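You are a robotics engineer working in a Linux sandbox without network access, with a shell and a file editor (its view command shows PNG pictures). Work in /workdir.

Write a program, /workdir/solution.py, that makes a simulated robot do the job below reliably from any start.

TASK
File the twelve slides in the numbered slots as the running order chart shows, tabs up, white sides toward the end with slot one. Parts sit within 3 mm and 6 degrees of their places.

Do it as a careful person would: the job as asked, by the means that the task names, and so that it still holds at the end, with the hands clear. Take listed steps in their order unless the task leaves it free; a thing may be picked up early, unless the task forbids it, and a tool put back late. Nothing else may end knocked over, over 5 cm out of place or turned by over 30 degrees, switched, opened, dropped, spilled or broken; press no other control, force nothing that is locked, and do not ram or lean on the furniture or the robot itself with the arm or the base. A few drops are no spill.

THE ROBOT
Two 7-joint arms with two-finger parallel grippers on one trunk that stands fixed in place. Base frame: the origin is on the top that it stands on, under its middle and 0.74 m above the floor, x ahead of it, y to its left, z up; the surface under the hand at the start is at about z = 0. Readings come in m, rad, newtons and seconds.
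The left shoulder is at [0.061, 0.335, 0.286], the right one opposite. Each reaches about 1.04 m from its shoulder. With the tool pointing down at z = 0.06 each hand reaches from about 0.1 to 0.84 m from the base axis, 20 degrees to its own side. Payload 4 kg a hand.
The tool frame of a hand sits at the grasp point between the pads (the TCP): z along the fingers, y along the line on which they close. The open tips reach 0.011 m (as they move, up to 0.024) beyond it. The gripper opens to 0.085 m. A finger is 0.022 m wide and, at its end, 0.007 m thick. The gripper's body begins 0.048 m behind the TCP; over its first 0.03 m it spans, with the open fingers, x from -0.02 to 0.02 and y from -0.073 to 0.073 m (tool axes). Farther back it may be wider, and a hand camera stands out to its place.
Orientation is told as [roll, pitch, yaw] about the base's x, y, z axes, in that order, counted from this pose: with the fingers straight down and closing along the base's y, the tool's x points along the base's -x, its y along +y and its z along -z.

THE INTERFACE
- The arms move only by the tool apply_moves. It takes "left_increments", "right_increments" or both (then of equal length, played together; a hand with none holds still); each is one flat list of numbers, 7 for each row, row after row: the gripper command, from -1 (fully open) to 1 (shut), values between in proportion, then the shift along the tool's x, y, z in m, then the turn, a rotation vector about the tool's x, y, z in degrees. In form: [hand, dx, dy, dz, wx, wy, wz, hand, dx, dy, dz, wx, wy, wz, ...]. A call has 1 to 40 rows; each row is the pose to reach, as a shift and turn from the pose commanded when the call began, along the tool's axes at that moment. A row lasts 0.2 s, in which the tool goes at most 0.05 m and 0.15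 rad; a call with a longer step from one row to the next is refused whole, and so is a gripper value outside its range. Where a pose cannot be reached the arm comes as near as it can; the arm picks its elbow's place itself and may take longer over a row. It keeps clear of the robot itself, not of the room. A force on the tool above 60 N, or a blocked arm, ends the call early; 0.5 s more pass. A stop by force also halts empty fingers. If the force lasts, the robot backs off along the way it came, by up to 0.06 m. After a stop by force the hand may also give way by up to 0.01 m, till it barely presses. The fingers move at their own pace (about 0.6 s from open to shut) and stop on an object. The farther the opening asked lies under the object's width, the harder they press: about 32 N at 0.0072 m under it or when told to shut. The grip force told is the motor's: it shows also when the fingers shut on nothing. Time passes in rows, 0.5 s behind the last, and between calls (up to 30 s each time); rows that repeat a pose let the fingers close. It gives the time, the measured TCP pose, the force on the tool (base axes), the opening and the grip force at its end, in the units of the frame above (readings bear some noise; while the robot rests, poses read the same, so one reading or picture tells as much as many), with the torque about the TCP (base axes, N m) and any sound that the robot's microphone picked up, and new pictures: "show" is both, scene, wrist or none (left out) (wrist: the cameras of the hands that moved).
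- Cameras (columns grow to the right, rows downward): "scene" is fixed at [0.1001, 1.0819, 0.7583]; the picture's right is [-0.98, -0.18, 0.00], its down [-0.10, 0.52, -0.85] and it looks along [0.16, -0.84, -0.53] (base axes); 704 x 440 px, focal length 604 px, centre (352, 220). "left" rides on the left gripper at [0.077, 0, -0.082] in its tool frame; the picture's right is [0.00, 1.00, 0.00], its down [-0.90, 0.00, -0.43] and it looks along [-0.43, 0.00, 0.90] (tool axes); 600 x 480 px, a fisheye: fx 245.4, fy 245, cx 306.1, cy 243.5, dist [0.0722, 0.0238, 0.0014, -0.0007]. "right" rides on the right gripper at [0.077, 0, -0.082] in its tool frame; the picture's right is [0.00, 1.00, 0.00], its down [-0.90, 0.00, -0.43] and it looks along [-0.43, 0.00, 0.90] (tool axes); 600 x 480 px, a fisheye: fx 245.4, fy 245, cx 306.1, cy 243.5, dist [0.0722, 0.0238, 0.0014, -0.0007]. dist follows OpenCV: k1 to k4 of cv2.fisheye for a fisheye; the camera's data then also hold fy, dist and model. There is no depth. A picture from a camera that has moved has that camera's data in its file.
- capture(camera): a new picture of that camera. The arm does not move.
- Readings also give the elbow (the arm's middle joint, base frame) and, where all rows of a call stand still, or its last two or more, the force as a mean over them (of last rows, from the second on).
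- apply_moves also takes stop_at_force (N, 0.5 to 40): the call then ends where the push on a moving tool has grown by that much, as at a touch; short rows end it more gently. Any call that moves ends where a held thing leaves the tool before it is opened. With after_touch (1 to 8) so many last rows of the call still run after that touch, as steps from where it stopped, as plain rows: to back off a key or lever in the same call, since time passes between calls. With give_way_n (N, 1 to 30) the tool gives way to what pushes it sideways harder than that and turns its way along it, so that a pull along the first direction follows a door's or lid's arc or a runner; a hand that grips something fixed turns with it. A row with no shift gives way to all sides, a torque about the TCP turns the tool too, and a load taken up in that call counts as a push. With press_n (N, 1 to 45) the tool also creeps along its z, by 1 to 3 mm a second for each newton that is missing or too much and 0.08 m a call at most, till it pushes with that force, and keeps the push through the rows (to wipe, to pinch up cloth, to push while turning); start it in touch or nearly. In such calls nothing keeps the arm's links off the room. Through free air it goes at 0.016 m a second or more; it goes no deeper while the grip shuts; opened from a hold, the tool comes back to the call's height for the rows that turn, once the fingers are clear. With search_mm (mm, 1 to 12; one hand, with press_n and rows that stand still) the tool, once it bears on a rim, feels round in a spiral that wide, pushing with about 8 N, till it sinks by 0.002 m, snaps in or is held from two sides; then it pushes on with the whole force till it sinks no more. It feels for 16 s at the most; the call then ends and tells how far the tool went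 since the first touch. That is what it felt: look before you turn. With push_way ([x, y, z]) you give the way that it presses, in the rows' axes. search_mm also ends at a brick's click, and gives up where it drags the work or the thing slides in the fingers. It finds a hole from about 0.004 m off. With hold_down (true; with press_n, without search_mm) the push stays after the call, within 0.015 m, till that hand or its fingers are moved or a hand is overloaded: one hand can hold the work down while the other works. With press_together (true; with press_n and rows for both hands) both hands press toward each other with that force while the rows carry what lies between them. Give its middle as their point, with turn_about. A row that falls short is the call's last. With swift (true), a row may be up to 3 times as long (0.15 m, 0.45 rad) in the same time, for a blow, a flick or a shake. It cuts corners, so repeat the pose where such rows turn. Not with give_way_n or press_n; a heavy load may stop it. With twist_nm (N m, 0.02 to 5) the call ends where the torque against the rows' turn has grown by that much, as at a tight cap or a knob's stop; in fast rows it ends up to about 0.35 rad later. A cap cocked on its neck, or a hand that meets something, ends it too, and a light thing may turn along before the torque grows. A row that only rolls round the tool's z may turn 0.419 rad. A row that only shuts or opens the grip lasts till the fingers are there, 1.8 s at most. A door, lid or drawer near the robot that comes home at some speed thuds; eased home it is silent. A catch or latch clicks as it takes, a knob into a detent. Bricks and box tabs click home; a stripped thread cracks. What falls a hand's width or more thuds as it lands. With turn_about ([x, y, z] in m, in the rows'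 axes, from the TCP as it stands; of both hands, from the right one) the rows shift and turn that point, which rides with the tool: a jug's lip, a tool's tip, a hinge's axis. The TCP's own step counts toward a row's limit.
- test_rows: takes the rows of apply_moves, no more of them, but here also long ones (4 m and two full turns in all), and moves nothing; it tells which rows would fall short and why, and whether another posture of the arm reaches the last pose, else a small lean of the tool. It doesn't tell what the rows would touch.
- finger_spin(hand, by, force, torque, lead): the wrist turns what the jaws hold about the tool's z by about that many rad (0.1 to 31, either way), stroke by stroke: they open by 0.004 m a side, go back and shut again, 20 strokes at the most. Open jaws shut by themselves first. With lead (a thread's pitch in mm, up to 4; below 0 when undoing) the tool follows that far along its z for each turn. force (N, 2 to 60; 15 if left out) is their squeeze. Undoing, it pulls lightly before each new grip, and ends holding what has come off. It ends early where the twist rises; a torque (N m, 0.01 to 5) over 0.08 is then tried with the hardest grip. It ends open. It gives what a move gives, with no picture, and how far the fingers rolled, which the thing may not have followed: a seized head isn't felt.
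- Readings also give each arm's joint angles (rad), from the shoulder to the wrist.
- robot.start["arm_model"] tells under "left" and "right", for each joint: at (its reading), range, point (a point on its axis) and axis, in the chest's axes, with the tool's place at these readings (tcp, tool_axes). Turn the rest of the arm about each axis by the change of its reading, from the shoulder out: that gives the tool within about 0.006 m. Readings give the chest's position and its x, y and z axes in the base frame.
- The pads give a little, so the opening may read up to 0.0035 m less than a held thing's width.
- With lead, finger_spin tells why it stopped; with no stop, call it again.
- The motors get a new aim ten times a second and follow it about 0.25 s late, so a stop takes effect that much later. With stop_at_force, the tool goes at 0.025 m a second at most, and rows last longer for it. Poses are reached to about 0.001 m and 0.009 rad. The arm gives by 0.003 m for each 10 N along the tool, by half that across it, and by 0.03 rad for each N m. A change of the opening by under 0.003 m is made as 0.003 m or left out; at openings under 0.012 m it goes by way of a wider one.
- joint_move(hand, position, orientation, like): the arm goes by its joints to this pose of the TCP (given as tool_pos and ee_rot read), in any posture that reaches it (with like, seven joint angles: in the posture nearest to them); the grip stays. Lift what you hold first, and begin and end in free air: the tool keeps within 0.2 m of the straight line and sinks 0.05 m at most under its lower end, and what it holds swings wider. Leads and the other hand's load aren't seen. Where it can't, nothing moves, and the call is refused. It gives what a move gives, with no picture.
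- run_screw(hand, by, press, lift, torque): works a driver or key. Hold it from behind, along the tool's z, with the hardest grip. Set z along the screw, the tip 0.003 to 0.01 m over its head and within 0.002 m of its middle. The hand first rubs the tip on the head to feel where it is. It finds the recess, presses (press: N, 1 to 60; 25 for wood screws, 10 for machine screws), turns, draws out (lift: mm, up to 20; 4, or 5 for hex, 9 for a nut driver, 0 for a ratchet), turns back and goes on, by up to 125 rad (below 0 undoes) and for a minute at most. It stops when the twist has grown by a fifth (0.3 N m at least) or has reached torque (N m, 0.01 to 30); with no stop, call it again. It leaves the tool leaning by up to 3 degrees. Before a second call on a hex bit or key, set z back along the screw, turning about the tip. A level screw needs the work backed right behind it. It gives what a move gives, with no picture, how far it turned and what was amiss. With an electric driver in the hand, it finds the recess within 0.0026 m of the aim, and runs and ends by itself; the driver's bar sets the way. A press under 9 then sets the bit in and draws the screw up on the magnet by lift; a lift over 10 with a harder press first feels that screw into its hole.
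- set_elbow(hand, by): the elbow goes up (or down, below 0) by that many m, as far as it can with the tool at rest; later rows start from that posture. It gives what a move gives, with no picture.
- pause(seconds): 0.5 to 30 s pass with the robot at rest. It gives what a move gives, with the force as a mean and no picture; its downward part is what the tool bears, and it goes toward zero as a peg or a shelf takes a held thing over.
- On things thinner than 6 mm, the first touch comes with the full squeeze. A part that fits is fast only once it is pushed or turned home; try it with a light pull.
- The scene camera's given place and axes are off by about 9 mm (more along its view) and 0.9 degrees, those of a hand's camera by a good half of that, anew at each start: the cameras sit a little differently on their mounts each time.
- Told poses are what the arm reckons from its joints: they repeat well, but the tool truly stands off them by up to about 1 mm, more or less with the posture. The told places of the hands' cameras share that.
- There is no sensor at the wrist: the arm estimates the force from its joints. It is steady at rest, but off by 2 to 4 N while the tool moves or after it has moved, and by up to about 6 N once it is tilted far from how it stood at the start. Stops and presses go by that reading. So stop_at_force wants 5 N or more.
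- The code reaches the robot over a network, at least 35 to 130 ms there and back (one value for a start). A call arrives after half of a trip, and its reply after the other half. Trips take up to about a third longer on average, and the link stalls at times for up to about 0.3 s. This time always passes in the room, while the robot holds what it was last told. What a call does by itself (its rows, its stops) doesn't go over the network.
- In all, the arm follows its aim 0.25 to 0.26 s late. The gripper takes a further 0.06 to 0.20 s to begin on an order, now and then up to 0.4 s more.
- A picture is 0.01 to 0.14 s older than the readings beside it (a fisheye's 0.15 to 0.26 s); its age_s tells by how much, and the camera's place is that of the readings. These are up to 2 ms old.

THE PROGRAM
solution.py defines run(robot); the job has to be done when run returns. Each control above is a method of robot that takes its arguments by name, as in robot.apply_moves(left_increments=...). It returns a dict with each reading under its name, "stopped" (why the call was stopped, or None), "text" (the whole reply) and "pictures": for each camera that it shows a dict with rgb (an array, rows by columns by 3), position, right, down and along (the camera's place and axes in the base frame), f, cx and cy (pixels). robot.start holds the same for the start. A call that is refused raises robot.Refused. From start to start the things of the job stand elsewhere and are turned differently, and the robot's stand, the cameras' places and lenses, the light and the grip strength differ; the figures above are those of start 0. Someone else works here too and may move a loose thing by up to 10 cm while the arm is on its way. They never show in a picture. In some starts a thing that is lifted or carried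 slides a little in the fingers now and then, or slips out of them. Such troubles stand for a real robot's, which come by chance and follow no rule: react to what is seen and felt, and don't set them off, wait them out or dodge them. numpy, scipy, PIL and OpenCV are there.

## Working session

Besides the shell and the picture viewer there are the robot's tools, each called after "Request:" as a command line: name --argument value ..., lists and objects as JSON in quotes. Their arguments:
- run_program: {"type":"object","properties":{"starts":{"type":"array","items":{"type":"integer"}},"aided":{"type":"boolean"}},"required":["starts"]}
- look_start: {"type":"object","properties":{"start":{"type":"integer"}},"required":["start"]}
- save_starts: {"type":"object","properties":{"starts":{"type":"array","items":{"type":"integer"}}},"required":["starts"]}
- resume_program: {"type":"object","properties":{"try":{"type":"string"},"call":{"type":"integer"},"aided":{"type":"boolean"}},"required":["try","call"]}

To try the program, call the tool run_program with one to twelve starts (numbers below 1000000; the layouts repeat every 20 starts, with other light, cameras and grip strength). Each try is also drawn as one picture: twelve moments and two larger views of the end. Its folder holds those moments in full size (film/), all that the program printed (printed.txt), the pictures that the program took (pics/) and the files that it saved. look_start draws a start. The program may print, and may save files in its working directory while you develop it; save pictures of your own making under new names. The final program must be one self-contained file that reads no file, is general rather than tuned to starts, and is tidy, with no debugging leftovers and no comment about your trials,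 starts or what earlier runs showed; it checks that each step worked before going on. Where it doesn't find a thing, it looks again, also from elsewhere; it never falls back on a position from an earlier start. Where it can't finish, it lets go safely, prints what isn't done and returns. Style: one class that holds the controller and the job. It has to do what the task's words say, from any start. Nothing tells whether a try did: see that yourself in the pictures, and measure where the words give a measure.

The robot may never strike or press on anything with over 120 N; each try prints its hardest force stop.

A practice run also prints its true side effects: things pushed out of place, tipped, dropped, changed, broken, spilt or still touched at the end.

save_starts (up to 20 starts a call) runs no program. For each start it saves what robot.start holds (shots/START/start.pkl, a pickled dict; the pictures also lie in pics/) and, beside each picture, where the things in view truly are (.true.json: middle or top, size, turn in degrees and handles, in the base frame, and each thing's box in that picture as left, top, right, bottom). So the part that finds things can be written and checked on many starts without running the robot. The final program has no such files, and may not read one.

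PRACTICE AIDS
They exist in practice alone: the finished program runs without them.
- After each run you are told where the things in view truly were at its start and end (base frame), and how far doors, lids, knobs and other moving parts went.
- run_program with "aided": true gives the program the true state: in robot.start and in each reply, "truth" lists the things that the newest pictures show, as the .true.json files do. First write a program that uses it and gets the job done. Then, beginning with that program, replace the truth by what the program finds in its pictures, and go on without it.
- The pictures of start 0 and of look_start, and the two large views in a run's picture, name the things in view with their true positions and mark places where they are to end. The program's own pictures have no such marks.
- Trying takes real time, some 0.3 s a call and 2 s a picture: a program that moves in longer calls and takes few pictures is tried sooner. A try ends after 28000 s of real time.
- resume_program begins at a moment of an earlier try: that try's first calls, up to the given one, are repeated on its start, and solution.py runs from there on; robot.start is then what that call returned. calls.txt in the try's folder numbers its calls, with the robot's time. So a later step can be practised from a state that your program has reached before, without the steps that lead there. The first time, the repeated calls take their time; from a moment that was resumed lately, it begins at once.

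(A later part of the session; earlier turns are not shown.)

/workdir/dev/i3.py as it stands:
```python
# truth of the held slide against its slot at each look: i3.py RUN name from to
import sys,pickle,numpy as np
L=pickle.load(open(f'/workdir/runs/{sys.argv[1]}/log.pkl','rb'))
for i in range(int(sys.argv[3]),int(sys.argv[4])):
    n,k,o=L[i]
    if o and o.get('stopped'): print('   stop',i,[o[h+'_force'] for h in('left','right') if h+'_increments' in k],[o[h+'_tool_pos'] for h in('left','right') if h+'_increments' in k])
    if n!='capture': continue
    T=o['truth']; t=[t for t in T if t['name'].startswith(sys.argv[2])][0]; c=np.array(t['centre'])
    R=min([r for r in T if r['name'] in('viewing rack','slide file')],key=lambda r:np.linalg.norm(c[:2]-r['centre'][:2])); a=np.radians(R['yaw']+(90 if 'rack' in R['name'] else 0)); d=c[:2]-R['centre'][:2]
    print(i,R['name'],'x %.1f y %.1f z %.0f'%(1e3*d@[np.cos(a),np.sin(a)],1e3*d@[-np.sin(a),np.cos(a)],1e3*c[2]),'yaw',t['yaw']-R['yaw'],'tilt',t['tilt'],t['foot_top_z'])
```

View /tmp/m.png

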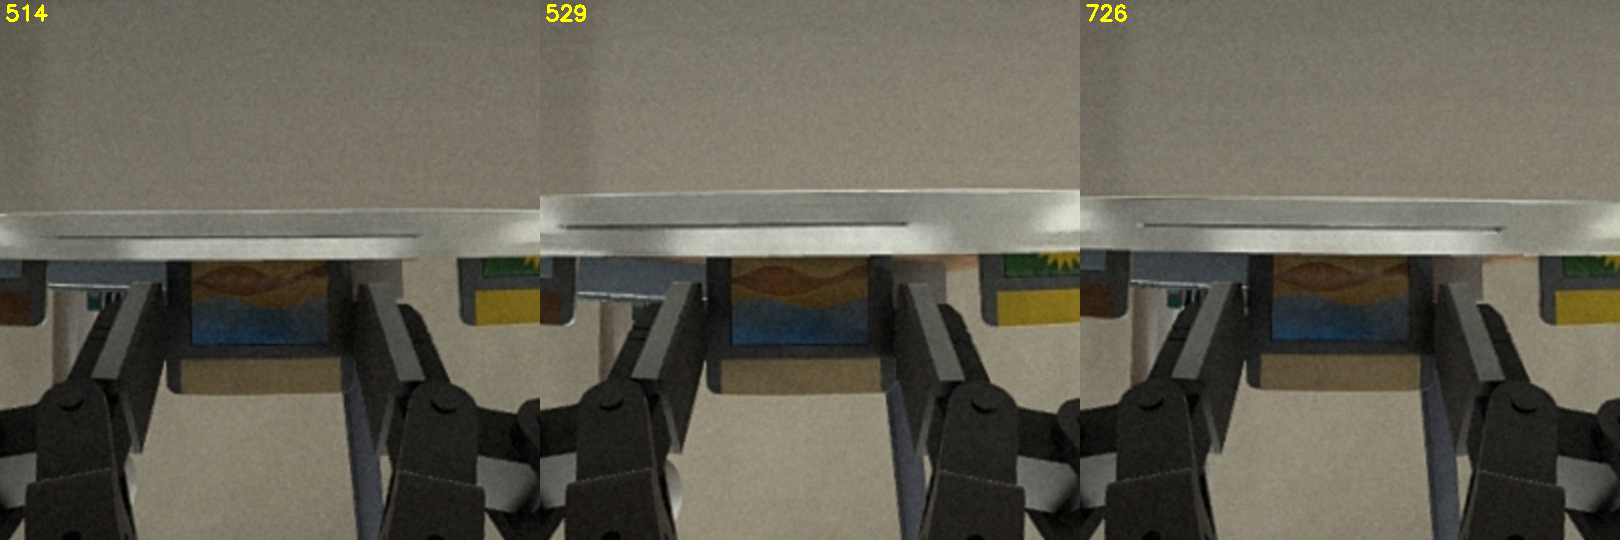

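```bash
cd /workdir/runs; grep -e "fit #5[1-5][0-9] " -e "fit #72[0-9] " -e "fit #73[0-9]" 021_start82/printed.txt | sed 's/ \+/ /g' | head -16; echo; sed -n '/PICK call 1[2-3][0-9]/,/SLIDE 2/p' 021_start82/printed.txt | sed 's/stopped in row \([0-9]*\).*/row \1/; s/ \+/ /g' | head -24 | cut -c1-120;  sed -n '/PICK call 4[89][0-9]/,/SLIDE 11/p' 021_start85/printed.txt | sed 's/stopped in row \([0-9]*\).*/row \1/; s/ \+/ /g' | head -42 | cut -c1-120; cd ../dev; python3 i3.py 021_start85 bridge 490 545 | grep -v stop
```

```text
 fit #511 rack pin 1.00 sh 1.00 n 72 d [-0.6 -2.1 0.2] [-0.3 0.1 -0. ]
 fit #514 rack pin 0.93 sh 0.95 n 43 d [ 1.6 -1.9 -0.2] [-0.5 -0. -0.5]
 fit #519 rack pin 0.97 sh 0.98 n 47 d [-0.5 -1.9 0.3] [-0.3 0.1 -0.3]
 fit #524 rack pin 0.97 sh 0.98 n 46 d [ 0.5 -1.7 -0.3] [-0.2 -0.1 -0.5]
 fit #529 rack pin 1.00 sh 1.00 n 47 d [-0.4 -0.1 0. ] [-0.1 -0. -0. ]
 fit #534 rack pin 0.94 sh 0.96 n 46 d [-0.2 -0.2 -0. ] [-0.1 -0. 0.1]
 fit #539 rack pin 0.94 sh 0.96 n 47 d [ 0.1 -0.1 0. ] [-0.1 0. -0.1]
 fit #546 rack pin 0.10 sh 0.77 n 61 d [-1.2 0.2 -0. ] [-0.1 0.2 1.2]
 fit #546 rack pin 0.95 sh 0.99 n 77 d [-1. 5.9 0.1] [-0.2 0.1 1.3]
 fit #549 rack pin 0.94 sh 0.95 n 43 d [ 1.2 -2. -0.1] [-0.3 -0.1 -0.4]
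 fit #554 rack pin 1.00 sh 1.00 n 48 d [-0.1 -1.8 0. ] [-0.2 -0. -0.4]
 fit #559 rack pin 1.00 sh 1.00 n 47 d [-0.1 0.5 -0.1] [0.2 0. 0.2]
 fit #723 rack pin 1.00 sh 1.00 n 72 d [-0.5 -2.4 0. ] [-0.3 0. 0.1]
 fit #726 rack pin 0.94 sh 0.96 n 45 d [ 0.5 -1.9 0.1] [-0.4 0.1 -0.5]
 fit #731 rack pin 0.94 sh 0.96 n 46 d [ 0.7 -1.8 -0.3] [-0.2 -0.1 -0.4]
 fit #736 rack pin 1.00 sh 1.00 n 48 d [-0.5 -0.5 0.2] [-0.1 0. -0.1]

 PICK call 127 right tool tilt 46 z in slide [-0.69 0. -0.72] held True force [-0.1, -2.8, 0.9] gap 0.0499
 insert rack 2 flipped call 134
 hold #135 ok 1 sh 0.89 best 0.87 d [1.3 0.6 0.7] [-0.1 0.4 -0.1]
 fit #135 rack pin 1.00 sh 1.00 n 99 d [-0.3 2. 0.3] [ 0.2 -0.1 0.1]
 hold #138 ok 1 sh 0.96 best 0.86 d [-0.2 0. -0.3] [-0.1 0. -0.2]
 fit #138 rack pin 1.00 sh 1.00 n 58 d [-0.1 0. -0.3] [ 0.1 0. -0.2]
 [140] stop: row 4
 hold #143 ok 1 sh 0.92 best 0.86 d [-0.5 0.4 -0.1] [-0.1 0. -0.2]
 fit #143 rack pin 1.00 sh 1.00 n 58 d [-0.2 0.5 -0.5] [ 0.2 0. -0.1]
 [145] stop: row 4
 hold #148 ok 1 sh 1.00 best 0.86 d [-0. -0.2 -0.2] [-0. -0.5 -0. ]
 fit #148 rack pin 1.00 sh 1.00 n 58 d [ 0.2 -0.1 0.7] [ 0.1 -0. -0.2]
 [150] stop: row 4
 hold #153 ok 1 sh 0.97 best 0.87 d [ 0.2 -0.3 0.4] [-0. 0.4 0.1]
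 fit #153 rack pin 1.00 sh 1.00 n 58 d [-0.7 0.3 -0.3] [0.1 0. 0. ]
 [155] stop: row 4
 hold #158 ok 1 sh 0.97 best 0.87 d [ 0.2 0.1 -0. ] [-0.1 0. 0. ]
 fit #158 rack pin 1.00 sh 1.00 n 58 d [ 0.4 -0.2 0.2] [ 0.1 0. -0. ]
 fit #164 rack pin 1.00 sh 1.00 n 96 d [ 0.4 -0.3 0.1] [ 0.1 -0.2 0.4]
 seat #164 0.89 lean 0
SLIDE 2 call 166 right white lean 0 t 337
 PICK call 486 left tool tilt 35 z in slide [-0.82 0. -0.57] held True force [1.4, -1.4, -0.2] gap 0.05
 insert rack 1 call 492
 hold #493 ok 1 sh 0.93 best 0.83 d [ 1.3 -0.5 -0.9] [0.2 0.4 0.1]
 fit #493 rack pin 1.00 sh 1.00 n 73 d [ 1.4 -0.1 -0.2] [-0. 0.1 0. ]
 hold #496 ok 1 sh 0.91 best 0.82 d [-0.3 0.2 0.3] [0.1 0.4 0.1]
 fit #496 rack pin 1.00 sh 1.00 n 30 d [ 1.7 -0.2 -0.1] [-0.1 -0. 0.5]
 [498] stop: row 4
 hold #501 ok 1 sh 0.95 best 0.70 d [-0.1 -0.2 -0. ] [-0.2 0.1 0. ]
 fit #501 rack pin 1.00 sh 1.00 n 31 d [ 0.1 -0.2 -0.1] [-0.1 -0. -0.1]
 [503] stop: row 3
 hold #506 ok 1 sh 0.90 best 0.83 d [-0. 0.1 0. ] [0.1 0.1 0.1]
 fit #506 rack pin 0.74 sh 0.84 n 31 d [-0. 0.1 -0. ] [-0. -0. -0.]
 fit #506 rack pin 0.95 sh 0.97 n 31 d [ 0.5 0.5 -0. ] [-0. 0. -0.4]
 [508] stop: row 4
 hold #511 ok 1 sh 0.94 best 0.84 d [ 0.2 0.2 -0.1] [0.1 0.1 0. ]
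 fit #511 rack pin 1.00 sh 1.00 n 31 d [-0.1 0.1 0.1] [-0.1 0. -0. ]
 [513] stop: row 4
 hold #516 ok 1 sh 0.94 best 0.83 d [-0.2 -0.3 0.2] [-0. 0.1 0.1]
 fit #516 rack pin 1.00 sh 1.00 n 32 d [-1.5 -1.5 0. ] [-0.1 0. -0. ]
 fit #516 rack pin 1.00 sh 1.00 n 32 d [-1.6 -1.8 0. ] [-0. 0. -0.1]
 fit #516 rack pin 0.00 sh 0.00 n 0 d [4.7 2.3 2.2] [0. 0. 0.]
 [518] stop: row 4
 hold #521 ok 1 sh 0.26 best 0.16 d [-0.1 -0.3 -0.3] [-0.1 -0.2 0.1]
 fit #521 rack pin 1.00 sh 1.00 n 32 d [-1.5 -1.5 0. ] [-0.1 0. -0.7]
 fit #521 rack pin 1.00 sh 1.00 n 32 d [-1.9 -2.2 -0. ] [-0.1 0.1 -1.1]
 fit #521 rack pin 0.00 sh 0.00 n 0 d [ 3.1 -1.2 1.4] [-0.5 0.1 -0.7]
 [523] stop: row 3
 insert rack 1 call 527
 hold #528 ok 1 sh 0.96 best 0.84 d [0.7 0.4 0.4] [ 0.2 -0.4 -0. ]
 fit #528 rack pin 1.00 sh 1.00 n 77 d [-2.2 -0.3 0.6] [ 0. 0.1 -0. ]
 hold #531 ok 1 sh 0.95 best 0.84 d [-0.3 0.1 -0.2] [-0.1 -0. 0.1]
 fit #531 rack pin 1.00 sh 1.00 n 30 d [ 1.6 0. -0.5] [-0.1 -0. 0.3]
 [533] stop: row 4
 hold #536 ok 1 sh 0.91 best 0.73 d [-0.3 0.1 -0. ] [-0. 0.1 -0. ]
 fit #536 rack pin 1.00 sh 1.00 n 31 d [-0.1 -1.3 -0.1] [-0.1 -0. -0.1]
 [538] stop: row 4
 hold #541 ok 1 sh 0.44 best 0.45 d [-0.9 -0.4 1.4] [-179.9 0. -1.4]
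 LAY call 543 True [0.14 0.2 0.002] [ 0.5 -0.87 0. ] cpu 2
 inspect #551 guess 1.47 [0.14 0.202 0.01 ] -> 1.64 [0.14 0.202 0.002]
 FOUND call 561 [0.1397 0.2019 0.002 ] n [ 0.05 -0.1 0.99] up [-0.51 0.85 0.11] true [0.14, 0.202, 0.002] yaw -149.0 til
 PICK call 562 right tool tilt 0 z in slide [-1. 0. -0.] held True force [0.6, 0.5, -2.0] gap 0.05
 LAY call 567 True [0.14 0.2 0.002] [ 0.87 -0.5 0. ] cpu 2
493 viewing rack x -33.0 y -81.8 z 90 yaw 0.0 tilt 0 [0.065, 0.115]
496 viewing rack x -33.0 y -81.8 z 48 yaw 0.0 tilt 1 [0.023, 0.073]
501 viewing rack x -30.8 y -82.4 z 48 yaw 0.0 tilt 1 [0.023, 0.073]
506 viewing rack x -30.1 y -81.2 z 48 yaw 0.0 tilt 1 [0.023, 0.073]
511 viewing rack x -30.8 y -82.4 z 48 yaw -1.0 tilt 1 [0.023, 0.073]
516 viewing rack x -30.1 y -81.2 z 48 yaw -1.0 tilt 1 [0.023, 0.073]
521 viewing rack x -30.1 y -81.2 z 48 yaw -1.0 tilt 2 [0.023, 0.073]
528 viewing rack x -31.0 y -81.4 z 91 yaw -1.0 tilt 2 [0.066, 0.117]
531 viewing rack x -34.2 y -81.0 z 48 yaw -1.0 tilt 1 [0.023, 0.073]
536 viewing rack x -31.0 y -81.4 z 48 yaw -1.0 tilt 1 [0.022, 0.073]
541 viewing rack x -30.7 y -83.4 z 48 yaw -1.0 tilt 2 [0.023, 0.073]
```

```bash
cd /workdir/dev; ls; wc -l p1_geo.py p2_ctl.py p3_job.py; cat mk.sh; ls /workdir /workdir/tries 2>/dev/null | head -80
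```

```text
ba.pkl
ba.py
ba2.py
base.py
bm.py
bm0.py
bv.py
bv2.py
c1.py
c2.py
c3.py
c4.py
cache
cf1.py
cf2.py
cf3.py
core.py
cv.py
devsol.py
e1.py
e2.py
e3.py
e4.py
ed.py
ep.py
ev.sh
f1.py
f2.py
f3.py
f4.py
f5.py
fc.py
ft.py
ft2.py
ft3.py
g1.py
g2.py
g3.py
g4.py
geo.py
h1.py
h2.py
h3.py
h4.py
hm.py
hv.py
i1.py
i2.py
i3.py
land.py
lay.py
ln.py
ln2.py
m1.py
mc.py
mc2.py
mc3.py
mk.sh
mkviews.py
mont.py
ng.py
ok.py
old
p1_geo.py
p2_ctl.py
p3_job.py
pv.py
r1.py
r2.py
replay.py
rp.py
sc.py
sc2.py
sc3.py
show.py
st.py
sv.py
t1.py
t2.py
t3.py
t4.py
t5.py
tail.py
tx.py
x_drop.py
x_move.py
x_probe.py
x_skip.py
zz.py
  800 p1_geo.py
  410 p2_ctl.py
  521 p3_job.py
 1731 total
#!/bin/bash
cd /workdir/dev; cat p1_geo.py p2_ctl.py p3_job.py > core.py
if [ "$1" = final ]; then cp core.py ../solution.py; else cat core.py tail.py $1 > ../solution.py; fi
cat core.py tail.py > devsol.py; python3 -m py_compile ../solution.py; rm -rf ../__pycache__
/workdir:
dev
pics
runs
shots
solution.py
start0
tab.py
```

```bash
cd /workdir/dev; cat p1_geo.py
```

```text
"""File twelve slides in the numbered slots in the order that the chart shows.

The hand cameras find the racks, the file and the chart by fitting edge models, and
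calibrate their own mounts on the racks. Each slide is taken by its side edges, near one
border of the pads, so that the fingers stay clear of the slide filed before it.

Frames: a slide's white side faces its -x and its tab is at +z. The file's x runs from slot
one to the last slot, a rack's from its low step to its high step, and the chart's away
from the reader. All three have their origin on the table.
"""
from functools import cache
from itertools import product
from types import SimpleNamespace as Record

import cv2
import numpy as np
from scipy.optimize import linear_sum_assignment
from scipy.spatial.transform import Rotation

X, Y, Z = np.eye(3)
inv = np.linalg.inv
norm = np.linalg.norm
rad = np.radians


# ---------------------------------------------------------------- geometry

def shift(x=0.0, y=0.0, z=0.0):
    pose = np.eye(4)
    pose[:3, 3] = x, y, z
    return pose


def turn(axis, angle):
    return nudge(np.r_[0.0, 0.0, 0.0, axis * angle])


def nudge(step):
    """The pose given by a shift and a rotation vector."""
    pose = shift(*step[:3])
    pose[:3, :3] = cv2.Rodrigues(np.array(step[3:], float))[0]
    return pose


def step_between(start, end):
    """The shift and rotation vector from start to end, in the axes of start."""
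    change = inv(start) @ end
    return np.r_[change[:3, 3], Rotation.from_matrix(change[:3, :3]).as_rotvec()]


def apply(pose, points):
    return np.asarray(points) @ pose[:3, :3].T + pose[:3, 3]


def wrap(angle):
    return (angle + np.pi) % (2 * np.pi) - np.pi


def heading(pose):
    return np.arctan2(pose[1, 0], pose[0, 0])


def on_table(pose):
    return shift(pose[0, 3], pose[1, 3]) @ turn(Z, heading(pose))


def grid(xs, ys, zs):
    return np.array(list(product(*map(np.atleast_1d, (xs, ys, zs)))), float)


def box(low, high):
    """A box as its pose and half sizes."""
    low, high = np.array(low), np.array(high)
    return shift(*(low + high) / 2), abs(high - low) / 2


def carried(pose, boxes):
    return [(pose @ centre, half) for centre, half in boxes]


def hidden(eye, points, boxes):
    """Which of the points lie behind one of the boxes."""
    result = np.zeros(len(points), bool)
    for pose, half in boxes:
        start = (eye - pose[:3, 3]) @ pose[:3, :3]
        ray = (points - eye) @ pose[:3, :3] + 1e-12
        a, b = (-half - start) / ray, (half - start) / ray
        enter, leave = np.minimum(a, b).max(1), np.maximum(a, b).min(1)
        result |= (enter < leave) & (enter < 0.997) & (enter > 0)
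    return result


def clearance(points, boxes):
    """The distance from each point to the nearest of the boxes; below zero inside one."""
    beyond = np.array([abs((points - pose[:3, 3]) @ pose[:3, :3]) - half for pose, half in boxes])
    return (norm(np.maximum(beyond, 0), axis=-1) + np.minimum(beyond.max(-1), 0)).min(0)


def minimise(residuals, slack, scale):
    """Robust Gauss-Newton fit of parameters that are expected within slack of zero."""
    x = np.zeros(len(slack))
    for _ in range(4):
        r = residuals(x * slack)
        jacobian = np.array([residuals((x + 1e-3 * d) * slack) - r for d in np.eye(len(x))]).T / 1e-3
        weighted = jacobian.T / (1 + (r / scale) ** 2) / PIXEL_NOISE ** 2
        x -= np.linalg.solve(weighted @ jacobian + np.eye(len(x)), weighted @ r + x)
    return x * slack


# ---------------------------------------------------------------- the hand

HANDS = ("left", "right")
POINT_DOWN = turn(Y, np.pi)
FULL_OPENING = 0.085
PAD_WIDTH = 0.022
TIP = 0.021                     # how far the fingertips reach past the TCP around a slide
APPROACH_OPENING = 0.063
RELEASE_OPENING = 0.060
HOLD_OPENING = 0.040
TOUCH_FORCE = 6.0
GRIP_REACH = 0.0195             # how far down a slide's edges the fingertips go
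HOVER = 0.06                    # a slide lifted so far out of the file clears the others
TRAVEL_HEIGHT = 0.17
WRIST_RANGE = (0.255, 0.722)    # the distances from the shoulder that the wrist can keep
MAX_SWIVEL = rad(160)           # the tool's turn from the middle of the last joint's range
PIXEL_NOISE = 0.6

# Spheres (x, y, z, radius) in the tool frame: knuckles, palm, cameras and wrist.
HAND_SPHERES = np.array([
    [0, 0.042, -0.035, 0.018], [0, -0.042, -0.035, 0.018],
    [0, 0.050, -0.070, 0.022], [0, -0.050, -0.070, 0.022],
    [0, 0, -0.090, 0.042], [0, 0, -0.150, 0.045], [0.083, 0, -0.092, 0.022],
    [0.060, 0.025, -0.160, 0.030], [0.060, -0.025, -0.160, 0.030],
    [0, 0, -0.220, 0.048], [0, 0, -0.310, 0.060]])
FINGERTIPS = grid([-PAD_WIDTH / 2, PAD_WIDTH / 2], [-0.025, 0.025], TIP)
FINGER_SPHERES = np.array([[0, 0.036, 0.008, 0.014], [0, -0.036, 0.008, 0.014]])
SLIDE_SPHERES = np.c_[grid(0, [-0.02, 0, 0.02], [-0.02, 0.02]), np.full(6, 0.007)]

TABLE = box([-2, -2, -1], [2, 2, 0])

# The camera mast between the two arms, in the base frame.
MAST = [box([-0.09, -0.042, 0], [0.045, 0.042, 0.07]), box([-0.10, -0.028, 0.06], [0.07, 0.028, 0.115]),
        (shift(0.035, 0, 0.095) @ turn(Y, rad(-38)) @ shift(z=0.3), np.array([0.02, 0.02, 0.3]))]


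@cache
def finger_points(width):
    """The room that the fingers take, shut on a thing of this width or a little open round it."""
    across = width / 2 + np.array([0, 0.005, 0.013])
    return grid(np.linspace(-0.011, 0.011, 8), np.r_[across, -across], TIP - np.linspace(0, 0.03, 9))


def gripper_boxes(opening):
    """What the gripper hides from its camera, in the tool frame."""
    boxes = [box([-0.02, -0.05, -0.115], [0.02, 0.05, -0.049])]
    for side in (-1, 1):
        inner = side * opening / 2
        boxes.append(box([-0.012, inner - side * 0.001, -0.03], [0.012, inner + side * 0.012, 0.022]))
        boxes.append(box([-0.016, inner + side * 0.002, -0.04], [0.016, inner + side * 0.040, -0.021]))
        boxes.append(box([-0.021, side * min(opening / 2 - 0.008, 0.018), -0.07], [0.021, inner + side * 0.045, -0.033]))
    return boxes


# ---------------------------------------------------------------- the things

# What an edge looks like: the colour weights by which its inside exceeds its outside.
BRIGHTER = np.array([0.3, 0.4, 0.3])
WHITER = np.array([0.0, 0.3, 0.7])
BLUER = np.array([-1.0, 0.0, 1.0])
DIFFERENT = np.zeros(3)
WHITE, SLATE = 0, 1             # the cues of the coarse search


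def edge(a, b, inward, look, count, group, slopes=(-9, 9)):
    """Points on an edge, one to a row.

    The edge counts only where the line of sight leans to its inward side by a slope in
    the given range: the wall under an edge changes its looks. A fit has to match every group.
    """
    a, b = np.array(a, float), np.array(b, float)
    points = a + np.linspace(0.06, 0.94, count)[:, None] * (b - a)
    rest = np.r_[(b - a) / norm(b - a), inward, look, slopes, group]
    return np.c_[points, np.tile(rest, (count, 1))]


def edge_table(rows):
    table = np.vstack(rows)
    return Record(point=table[:, :3], along=table[:, 3:6], inward=table[:, 6:9], look=table[:, 9:12],
                  slopes=table[:, 12:14], group=table[:, 14])


def marks(points, cue, weight):
    """Places where the coarse search expects a cue, or with a negative weight its absence."""
    return [(*point, cue, weight / len(points)) for point in points]


def ring(x0, x1, y0, y1, heights):
    return np.vstack([grid([x0, x1], np.linspace(y0, y1, 6)[1:-1], heights),
                      grid(np.linspace(x0, x1, 6)[1:-1], [y0, y1], heights)])


SLIDE_HALF = 0.025
SLIDE_FACE = 0.0015
SLIDE_DIAGONAL = 0.068
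SLIDE_BOX = box([-0.003, -0.0265, -0.025], [0.003, 0.0265, 0.0265])
SLIDE_OUTLINE = ring(-0.025, 0.025, -0.025, 0.025, 0)[:, ::-1]
SLIDE_CORE = grid(0, np.linspace(-0.013, 0.013, 4), np.linspace(-0.013, 0.013, 4))
SLIDE_CORNERS = grid([-SLIDE_FACE, SLIDE_FACE], [-0.024, 0.024], [-0.024, 0.024])
RIM = 0.038
PITCH = 0.009
WINDOW = grid(0, np.linspace(-0.45, 0.45, 15), np.linspace(-0.29, 0.29, 10))    # in picture widths
PATCH, PATCH_STEP = grid(np.arange(-9, 10), np.arange(-9, 10), 0)[:, :2], 0.0036
FRAME_TONES = {True: (0.8, 1.0, 1.4), False: (0.2, 0.35, 0.6)}     # of the white and the dark side, by the light
FACE = grid(0, np.linspace(-0.0225, 0.0225, 17), np.linspace(-0.0225, 0.0225, 17))


def file_model():
    end, side, inner_end, ledge = 0.0797, 0.0301, 0.0721, 0.0348
    label_end, label_in, label_out = 0.07785, -0.0306, -0.0507
    rows = [edge([-label_end, label_out, ledge], [label_end, label_out, ledge], Y, BRIGHTER, 40, 0),
            edge([-label_end, label_in, ledge], [label_end, label_in, ledge], -Y, BRIGHTER, 30, 0, (-0.08, 9)),
            edge([-end, -side, RIM], [end, -side, RIM], Y, -BRIGHTER, 30, 0, (0.2, 9)),
            edge([-end, side, RIM], [end, side, RIM], -Y, BLUER, 40, 1, (0, 9)),
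            edge([-end, side, RIM], [end, side, RIM], -Y, WHITER, 40, 1, (-9, -0.12))]
    for s in (-1, 1):
        rows += [edge([s * label_end, label_out, ledge], [s * label_end, label_in - 0.002, ledge],
                      -s * X, BRIGHTER, 14, 2),
                 edge([s * end, -side, RIM], [s * end, side, RIM], -s * X, BLUER, 18, 2, (0, 9)),
                 edge([s * inner_end, -0.019, RIM], [s * inner_end, 0.019, RIM], s * X, WHITER, 12, 2, (-9, -0.12))]
    along = np.linspace(-0.07, 0.07, 8)
    return Record(
        name="file", edges=edge_table(rows), size=0.1, depth=0.032, headroom=0.016, play=rad(3), perch=0.017,
        marks=marks(grid(along, [-0.045, -0.036], RIM), WHITE, 1.0)
        + marks(grid(along, [-0.012, 0, 0.012, 0.027], RIM), SLATE, 1.0)
        + marks(grid(along, [-0.012, 0.012], RIM), WHITE, -0.5)
        + marks(ring(-0.092, 0.092, -0.064, 0.042, [0, RIM]), WHITE, -1.0)
        + marks(ring(-0.092, 0.092, -0.064, 0.042, [0, RIM]), SLATE, -1.0),
        solids=[box([-0.0795, -0.03, 0], [0.0795, 0.03, 0.0055]),
                box([-0.0775, -0.0502, 0], [0.0775, -0.03, ledge - 0.0005])]
        + [box([-0.0795, s * 0.0195, 0], [0.0795, s * 0.03, RIM - 0.0003]) for s in (-1, 1)]
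        + [box([s * 0.0725, -0.03, 0], [s * 0.0795, 0.03, RIM - 0.0003]) for s in (-1, 1)],
        slots=[shift((k - 7.5) * PITCH, 0, 0.031) for k in range(16)])


def rack_model():
    end, side, low, high = 0.12, 0.04995, 0.016, 0.04
    rows = [edge([0, -end, high], [0, end, high], X, WHITER, 30, 3, (-9, -0.2))]
    for slopes in ((0, 9), (-9, -0.2)):
        rows += [edge([-side, -end, low], [-side, end, low], X, WHITER, 40, 0, slopes),
                 edge([side, -end, high], [side, end, high], -X, WHITER, 40, 0, slopes)]
        for s in (-1, 1):
            rows += [edge([-side, s * end, low], [-0.005, s * end, low], -s * Y, WHITER, 12, 1, slopes),
                     edge([0, s * end, high], [side, s * end, high], -s * Y, WHITER, 12, 2, slopes)]
    along = np.linspace(-0.11, 0.11, 9)
    return Record(
        name="rack", edges=edge_table(rows), size=0.13, depth=0.01, headroom=0.036, play=rad(9), perch=0.008,
        marks=marks(grid([-0.043, -0.018], along, low), WHITE, 1.0)
        + marks(grid([0.008, 0.02, 0.043], along, high), WHITE, 1.0)
        + marks(ring(-0.062, 0.062, -0.132, 0.132, [0, high]), WHITE, -2.0),
        solids=[box([0.0005, -0.1195, 0], [0.0495, 0.1195, high - 0.0005]),
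                box([-0.0495, -0.1195, 0], [0.0005, 0.1195, low - 0.0005])],
        slots=[shift(x, y, z) for x, z in ((-0.032, 0.031), (0.032, 0.055)) for y in (-0.082, 0, 0.082)])


# The chart's board, with z up its slope, and the middles of its pictures in reading order.
BOARD = shift(z=0.003) @ turn(Y, rad(30))
CELLS = [np.array([0, 0.1398 - 0.1014 * column, 0.2218 - 0.0816 * row]) for row in range(3) for column in range(4)]
CHART_STAND = carried(BOARD, [box([0, -0.212, 0], [0.12, 0.212, 0.305])])


def chart_model():
    def line(a, b, inward, look, count, group):
        return edge(apply(BOARD, a), apply(BOARD, b), apply(BOARD, inward), look, count, group)

    rows = [line([0, -0.21, 0], [0, 0.21, 0], Z, WHITER, 30, 0)]
    rows += [line([0, s * 0.2114, 0], [0, s * 0.2114, 0.3], -s * Y, WHITER, 20, 0) for s in (-1, 1)]
    for cell in CELLS:
        rows += [line(cell + [0, s * 0.0311, -0.02], cell + [0, s * 0.0311, 0.02], -s * Y, -BRIGHTER, 4, 1)
                 for s in (-1, 1)]
        rows += [line(cell + [0, -0.03, z], cell + [0, 0.03, z], inward, -BRIGHTER, 4, 2)
                 for z, inward in ((-0.0207, Z), (0.0434, -Z))]
    across = np.linspace(-0.19, 0.19, 9)
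    paper = np.vstack([grid(0, across, 0.03), grid(0, [-0.197, -0.085, 0.018, 0.12, 0.2], [0.03, 0.113, 0.196])])
    pictures = np.vstack([grid(0, [cell[1] - 0.018, cell[1] + 0.018], cell[2] - 0.008) for cell in CELLS[4:]])
    outside = np.vstack([grid(0, [-0.225, 0.225], [0.03, 0.05, 0.113]), grid(0, across, -0.015)])
    return Record(
        name="chart", edges=edge_table(rows), size=0.22, slots=[],
        marks=marks(apply(BOARD, paper), WHITE, 2.0) + marks(apply(BOARD, pictures), WHITE, -1.0)
        + marks(apply(BOARD, outside), WHITE, -1.0),
        solids=carried(BOARD, [box([0.002, -0.21, 0], [0.006, 0.21, 0.3])]))


def slide_model(white):
    """The edges of a slide as seen from above on its white or its dark side."""
    x = -SLIDE_FACE if white else SLIDE_FACE
    ink = -BRIGHTER if white else DIFFERENT
    top, foot, tab_side, tab_foot, window_foot = 0.0255, -0.0241, 0.0208, 0.0161, -0.0128
    side, window_side, window_top = (0.0249, 0.0185, 0.0121) if white else (0.0247, 0.0178, 0.0116)
    rows = [edge([-x, -0.019, top], [-x, 0.019, top], x * X / SLIDE_FACE, DIFFERENT, 14, 0),
            edge([x, -0.019, tab_foot], [x, 0.019, tab_foot], Z, ink, 14, 0),
            edge([x, -0.017, window_top], [x, 0.017, window_top], -Z, ink, 12, 0),
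            edge([x, -0.017, window_foot], [x, 0.017, window_foot], Z, ink, 12, 1),
            edge([x, -0.021, foot], [x, 0.021, foot], Z, DIFFERENT, 14, 1)]
    for s in (-1, 1):
        rows += [edge([x, s * side, -0.022], [x, s * side, 0.021], -s * Y, DIFFERENT, 16, 2),
                 edge([x, s * tab_side, tab_foot], [x, s * tab_side, top], -s * Y, ink, 5, 2),
                 edge([x, s * window_side, -0.011], [x, s * window_side, 0.011], -s * Y, ink, 10, 2)]
    return Record(name="slide", edges=edge_table(rows), solids=[], slots=[])


FILE, RACK, CHART = file_model(), rack_model(), chart_model()
SLIDE = {white: slide_model(white) for white in (True, False)}


def grasp_on_slide(white_side, lean, reach):
    """The tool's pose in a slide's frame; a positive lean takes the wrist to the white side.

    The fingertips end `reach` under the slide's top. The pads overhang the white face only
    a little, to spare the slide filed before it.
    """
    depth = reach + PAD_WIDTH * min(np.sin(lean), 0)
    corner = shift(-0.0042 + FILE.headroom * max(np.tan(lean), 0), 0, SLIDE_HALF - depth)
    return corner @ turn(Y, -lean) @ shift(PAD_WIDTH / 2, 0, TIP) @ turn(Z, 0 if white_side else np.pi) @ POINT_DOWN
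< truncated lines 324-525 >
    plan = np.stack(np.meshgrid(xs, ys, indexing="ij"), -1).reshape(-1, 2)
    cues = [cue_image(view) for view in views]
    maps = {}
    for height in {round(mark[2], 3) for mark in model.marks}:
        points = np.c_[plan, np.full(len(plan), height)]
        total, weight = 0, 1e-3
        for view, cue in zip(views, cues):
            sight = view.camera[:3, 3] - points
            trust = in_sight(view, points, boxes) * (sight[:, 2] / norm(sight, axis=1)) ** 4
            total, weight = total + trust[:, None] * sample(cue, project(view, points)), weight + trust
        maps[height] = (total / weight[:, None]).reshape(len(xs), len(ys), 2).transpose(2, 0, 1).astype(np.float32)
    yaws = rad(np.arange(-180, 180, 4))
    rows, columns = len(xs) - 2 * border, len(ys) - 2 * border
    scores = np.zeros((len(yaws), rows, columns), np.float32)
    for score, yaw in zip(scores, yaws):
        cos, sin = np.cos(yaw), np.sin(yaw)
        for x, y, z, cue, weight in model.marks:
            i, j = border + round((cos * x - sin * y) / cell), border + round((sin * x + cos * y) / cell)
            score += weight * maps[round(z, 3)][cue, i:i + rows, j:j + columns]
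    poses = []
    for _ in range(count):
        k, i, j = np.unravel_index(scores.argmax(), scores.shape)
        poses.append(shift(xs[i + border], ys[j + border]) @ turn(Z, yaws[k]))
        scores[abs(wrap(yaws - yaws[k])) < rad(40), max(i - 12, 0):i + 13, max(j - 12, 0):j + 13] = -9
    return poses


def appearance(view, boxes, pose, tab, window, paper):
    """What a view shows of a picture, given by points in the pose's frame; None if it is hidden.

    The colours are measured against the points of white paper, which are in the base frame.
    """
    tab, window = apply(pose, tab), apply(pose, window)
    paper = paper[in_sight(view, paper, boxes)]
    if len(paper) < 4 or not in_sight(view, np.vstack([tab, window]), boxes).all():
        return None
    white = np.percentile(sample(view.image, project(view, paper)), 75, axis=0)
    pixels = project(view, window)
    return Record(tab=np.median(sample(view.image, project(view, tab)), axis=0) / white,
                  picture=sample(view.image, pixels) / white, white=white,
                  size=np.linalg.svd(pixels - pixels.mean(0), compute_uv=False)[1])


def cell_appearance(view, boxes, chart, cell):
    paper = apply(chart @ BOARD, cell + grid(0, [-0.034, 0.035, 0.05], [-0.02, 0.028, 0.04]))
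    return appearance(view, boxes, chart @ BOARD @ shift(*cell),
                      grid(0, np.linspace(-0.028, 0.028, 12), [0.0277, 0.0415]), 0.0605 * WINDOW, paper)


def slide_appearance(view, boxes, pose, paper):
    """A slide's appearance, with the side that shows and the brightness of its frame."""
    side = np.sign(apply(inv(pose), view.camera[:3, 3])[0])
    face = pose @ shift(side * SLIDE_FACE)
    seen = appearance(view, boxes, face, grid(0, np.linspace(-0.016, 0.016, 9), SLIDE_HALF), 0.0365 * WINDOW, paper)
    if seen:
        frame = sample(view.image, project(view, apply(face, grid(0, [-0.0217, 0.0217], [-0.006, 0, 0.006]))))
        seen.side, seen.frame = side, np.median(frame / seen.white)
    return seen


def blend(sights):
    """One appearance out of several, by how large each view showed the picture."""
    weights = [seen.size ** 3 for seen in sights]
    return Record(tab=np.average([seen.tab for seen in sights], 0, weights),
                  picture=np.average([seen.picture for seen in sights], 0, weights))


def unlikeness(a, b):
    tone = np.log((np.maximum(a.tab, 0) + 0.12) / (np.maximum(b.tab, 0) + 0.12))
    first, second = a.picture - a.picture.mean(0), b.picture - b.picture.mean(0)
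    likeness = (first * second).sum() / norm(first) / norm(second)
    return 2 * norm(tone - tone.mean()) + 0.5 * abs(tone.mean()) + 1 - likeness


def paint_face(cell):
    """A slide's face with z down and y across at a millimetre a pixel: its colours, and its frame's share."""
    face = np.tile(np.float32([0, 0, 0, 1]), (50, 50, 1))
    face[41:, 4:46] = *cell.tab, 0
    face[12:37, 7:43, :3] = cv2.resize(cell.picture.reshape(15, 10, 3).swapaxes(0, 1), (36, 25))
    face[12:37, 7:43, 3] = 0
    return cv2.GaussianBlur(face, (0, 0), 0.9)


def face_colours(face, places, tone):
    """The colours at places (y, z) on a face whose frame has the given tone."""
    values = sample(face, places * 1000 + 24.5)
    return values[..., :3] + tone * values[..., 3:]


def shows_white(view, pose):
    return bool(apply(inv(pose), view.camera[:3, 3])[0] < 0)


def detail(colours, shading):
    """Colours on a face without their cast and their even shading; hue counts more than brightness."""
    colours = colours - colours.mean(1, keepdims=True)
    grey = colours.mean(2)
    return (colours - 0.5 * (grey + grey @ shading @ shading.T)[..., None]).reshape(len(colours), -1)


def correlation(seen, face, white, points):
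    """How well each set of colours, seen at the points of a face, agrees with that face."""
    shading = np.linalg.qr(np.c_[np.ones(len(points)), points[:, 1:]])[0]
    expected = detail(np.array([face_colours(face, points[:, 1:], tone) for tone in FRAME_TONES[white]]), shading)
    expected /= norm(expected, axis=1, keepdims=True) + 1e-6
    noise, seen = 0.04 * (seen.mean((1, 2)) + 0.05), detail(seen, shading)
    return (seen @ expected.T).max(1) / np.sqrt((seen ** 2).sum(1) + seen.shape[1] * noise ** 2)


def resemblance(view, boxes, face, pose, steps=np.zeros((1, 6))):
    """How much a view looks like the slide at each step from the pose, and how large it shows it."""
    white = shows_white(view, pose)
    points = FACE + X * (-SLIDE_FACE if white else SLIDE_FACE)
    points = points[in_sight(view, apply(pose, points), boxes)]
    if len(points) < 20:
        return np.zeros(len(steps)), 0.0
    moved = points @ Rotation.from_rotvec(steps[:, 3:]).as_matrix().swapaxes(1, 2) + steps[:, None, :3]
    seen = sample(view.image, project(view, apply(pose, moved))) / view.white
    sight = apply(inv(pose), view.camera[:3, 3])
    return correlation(seen, face, white, points), len(points) / len(FACE) * abs(sight[0]) / norm(sight)


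def align_face(views, boxes, face, pose):
    """The nearby pose at which the views look most like the slide."""
    def scores(steps):
        results = [resemblance(view, boxes, face, pose, steps) for view in views]
        return sum(score * size for score, size in results)

    sight = apply(inv(pose), views[0].camera[:3, 3])
    steps = np.linspace(-0.14, 0.14, 41)[:, None] * np.r_[sight, 0, 0, 0]
    pose = pose @ nudge(steps[scores(steps).argmax()])
    random, spread = np.random.default_rng(0), np.diag([0.004, 0.002, 0.002, 0.1, 0.15, 0.15]) ** 2
    for _ in range(10):
        steps = random.multivariate_normal(np.zeros(6), spread, 100)
        best = steps[np.argsort(scores(steps))[-12:]]
        pose, spread = pose @ nudge(best.mean(0)), 0.5 * spread + 0.6 * np.cov(best.T)
    return pose


def evidence(views, boxes, face, pose):
    """How surely the slide is at the pose, up to 2: its resemblance plus the share of its edges that show."""
    total, weight = 0.0, 0.08
    distances = [norm(view.camera[:3, 3] - pose[:3, 3]) for view in views]
    for view, distance in zip(views, distances):
        scores, size = resemblance(view, boxes, face, pose)
        size *= (min(distances) / distance) ** 2
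        if size > 0:
            fit = fit_pose(view, SLIDE[shows_white(view, pose)], pose, lambda _: boxes, **AT_REST)
            total, weight = total + size * (scores[0] + fit.share), weight + size
    return total / weight


def ranked_guesses(views, boxes, face, poses):
    """The poses, as they are and as aligned to the views, best first; running into something counts against one."""
    guesses = []
    for pose in poses + [align_face(views, boxes, face, pose) for pose in poses]:
        overlap = max(-clearance(apply(pose, SLIDE_CORE), boxes + [TABLE]).min() - 0.001, 0)
        guesses.append(Record(pose=pose, evidence=evidence(views, boxes, face, pose) - overlap / 0.005))
    return sorted(guesses, key=lambda guess: -guess.evidence)


def quarter_turns(pose):
    return [pose @ turn(X, quarter * np.pi / 2) for quarter in range(4)]


def slot_guesses(view, boxes, face, seats, count):
    """The likeliest poses of a slide in one of the seats, any way up, or perched askew on it; best first.

    Each seat is a pose, and how much higher a slide is that has caught there on a corner.
    """
    askew = np.array([[0, 0, 0, angle, 0, 0] for angle in rad([-15, -10, -5, 0, 5, 10, 15])])
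    guesses = []
    for seat, perch in seats:
        for start, steps in ((seat, askew[3:4]), (seat @ shift(z=perch) @ turn(X, np.pi / 4), askew)):
            for pose in quarter_turns(start):
                scores, size = resemblance(view, boxes, face, pose, steps)
                guesses.append((scores.max() * size / (size + 0.08), pose @ nudge(steps[scores.argmax()])))
    poses = [pose for _, pose in sorted(guesses, key=lambda guess: -guess[0])[:10 * count]]
    return sorted(poses, key=lambda pose: -evidence([view], boxes, face, pose))[:count]


def face_patterns(face, white):
    """Patches that show a side of a slide in all attitudes, with their masks, smooth shadings and two axes."""
    face = cv2.GaussianBlur(face, (0, 0), 1.2)
    x, y = PATCH.T
    patterns, masks, shadings, axes = [], [], [], []
    for slant, ways in ((0, 1), (37, 4), (53, 6), (65, 8)):
        for way, spin in product(np.arange(ways) * np.pi / ways, rad(np.arange(0, 360, 15))):
            attitude = turn(Z, way) @ turn(X, rad(slant)) @ turn(Z, spin - way) @ turn(Y, rad(-90 if white else 90))
            axes.append(attitude[:3, 1:3].T * [1, 1, 0])
            places = PATCH @ inv(axes[-1][:, :2]) * PATCH_STEP
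            masks.append(abs(places).max(1) < 0.0235)
            shadings.append(np.linalg.qr((masks[-1] * [x ** 0, x, y, x * x, y * y, x * y]).T)[0])
            pattern = tinged(face_colours(face, places, FRAME_TONES[white][1])) * masks[-1][:, None]
            pattern -= shadings[-1] @ shadings[-1].T @ pattern.mean(1, keepdims=True)
            patterns.append(pattern.ravel() / norm(pattern))
    return np.float32(patterns), np.float32(masks), np.float32(np.hstack(shadings)), np.array(axes)


def tinged(colours):
    """Colours with their brightness toned down against their hue."""
    return colours - 0.65 * colours.mean(-1, keepdims=True)


def rough_frames(view, face, white, points, count):
    """The points at which a view looks most like a side of the slide, each with its y and z axes as seen."""
    patterns, masks, shadings, axes = face_patterns(face, white)
    sights, pixels = apply(inv(view.camera), points), project(view, points)
    scales = PATCH_STEP * view.focal[0] * 2 / (norm(sights, axis=1) + sights[:, 2])     # pixels to a step
    levels, areas = np.round(np.log(scales) / 0.12), 3 * masks.sum(1)
    scores = np.zeros((len(points), len(patterns)), np.float32)
    for level in np.unique(levels):
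        part, scale = levels == level, np.exp(0.12 * level)
        image = cv2.GaussianBlur(np.float32(tinged(view.image / view.white)), (0, 0), 0.35 * scale)
        patches = sample(image, pixels[part, None] + scale * PATCH)
        smooth = ((patches.sum(2) @ shadings).reshape(len(patches), len(masks), -1) ** 2).sum(2) / 3
        spreads = (patches ** 2).sum(2) @ masks.T - smooth + 0.0004 * areas
        scores[part] = patches.reshape(len(patches), -1) @ patterns.T / np.sqrt(spreads) * areas / (areas + 25)
    best = np.argsort(-scores.max(1))[:count]
    aside = norm(sights[best, :2], axis=1, keepdims=True) + 1e-9
    toward = Rotation.from_rotvec(np.cross(Z, sights[best]) / aside * np.arctan2(aside, sights[best, 2:]))
    axes = axes[scores[best].argmax(1)] @ (view.camera[:3, :3] @ toward.as_matrix()).swapaxes(1, 2)
    return np.concatenate([points[best, None], axes], axis=1)


def settle_frames(view, face, white, frames):
    """Shift and warp the frames until the view best shows the slide's face in each; also tell how well it does."""
    image = cv2.GaussianBlur(np.float32(view.image / view.white), (0, 0), 1.0)
    face = cv2.GaussianBlur(face, (0, 0), 1.2)
    places, terms = FACE[:, 1:], FACE + X
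    _, tone, lighter = FRAME_TONES[white]
    shading = np.linalg.qr(terms)[0]
    slopes = [(face_colours(face, places + step, tone) - face_colours(face, places - step, tone)) / 0.002
              for step in 0.001 * np.eye(2)]
    model = [face_colours(face, places, tone), face_colours(face, places, lighter) - face_colours(face, places, tone)]
    solver = np.linalg.pinv(detail(np.array(model + [t[:, None] * slope for t in terms.T for slope in slopes]), shading))
    for _ in range(7):
        amounts = detail(sample(image, project(view, terms @ frames)), shading) @ solver
        warps = (amounts[:, 2:] / np.maximum(amounts[:, :1], 0.05)).reshape(-1, 3, 2)
        warps /= np.maximum(abs(warps / [[0.003], [0.15], [0.15]]).max((1, 2), keepdims=True), 1)
        frames = frames - warps @ frames[:, 1:]
    return zip(correlation(sample(image, project(view, terms @ frames)), face, white, FACE), frames)


def frame_poses(view, frame):
    """The two poses of a slide that look like the frame from the camera, if it is not nearly edge on."""
    sight = frame[0] - view.camera[:3, 3]
    ray = sight / norm(sight)
    axes = frame[1:] - np.outer(frame[1:] @ ray, ray)
    directions, (long, short), _ = np.linalg.svd(axes)
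    poses = []
    for sign in (1, -1) if short > 0.28 * long else ():
        y, z = axes / long + sign * np.sqrt(1 - (short / long) ** 2) * np.outer(directions[:, 1], ray)
        poses.append(shift(*view.camera[:3, 3] + sight / long))
        poses[-1][:3, :3] = np.array([np.cross(y, z), y, z]).T
    return poses


def coarse_faces(view, boxes, face, centre, radius, count):
    """Rough poses at which a view may show the slide, on or above the table round the centre; best first."""
    span = np.arange(-radius, radius, PATCH_STEP)
    points = grid(centre[0] + span, centre[1] + span, [0.005, 0.05])
    points = points[(norm(points[:, :2] - centre[:2], axis=1) < radius) & in_sight(view, points, boxes)]
    if len(points) == 0:
        return []
    found = [hit for white in (True, False)
             for hit in settle_frames(view, face, white, rough_frames(view, face, white, points, 1000))]
    pairs, pixels = [], []
    for _, frame in sorted(found, key=lambda hit: -hit[0]):
        pair, pixel = frame_poses(view, frame), project(view, frame[0])
        if len(pairs) < 50 and pair and -0.025 < pair[0][2, 3] < 0.11 and all(norm(pixel - p) > 6 for p in pixels):
            pairs.append(sorted(pair, key=lambda pose: -resemblance(view, boxes, face, pose)[0][0]))
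            pixels.append(pixel)
    pairs.sort(key=lambda pair: -evidence([view], boxes, face, pair[0]))
    return [pose for pair in pairs[:count] for pose in pair]
```

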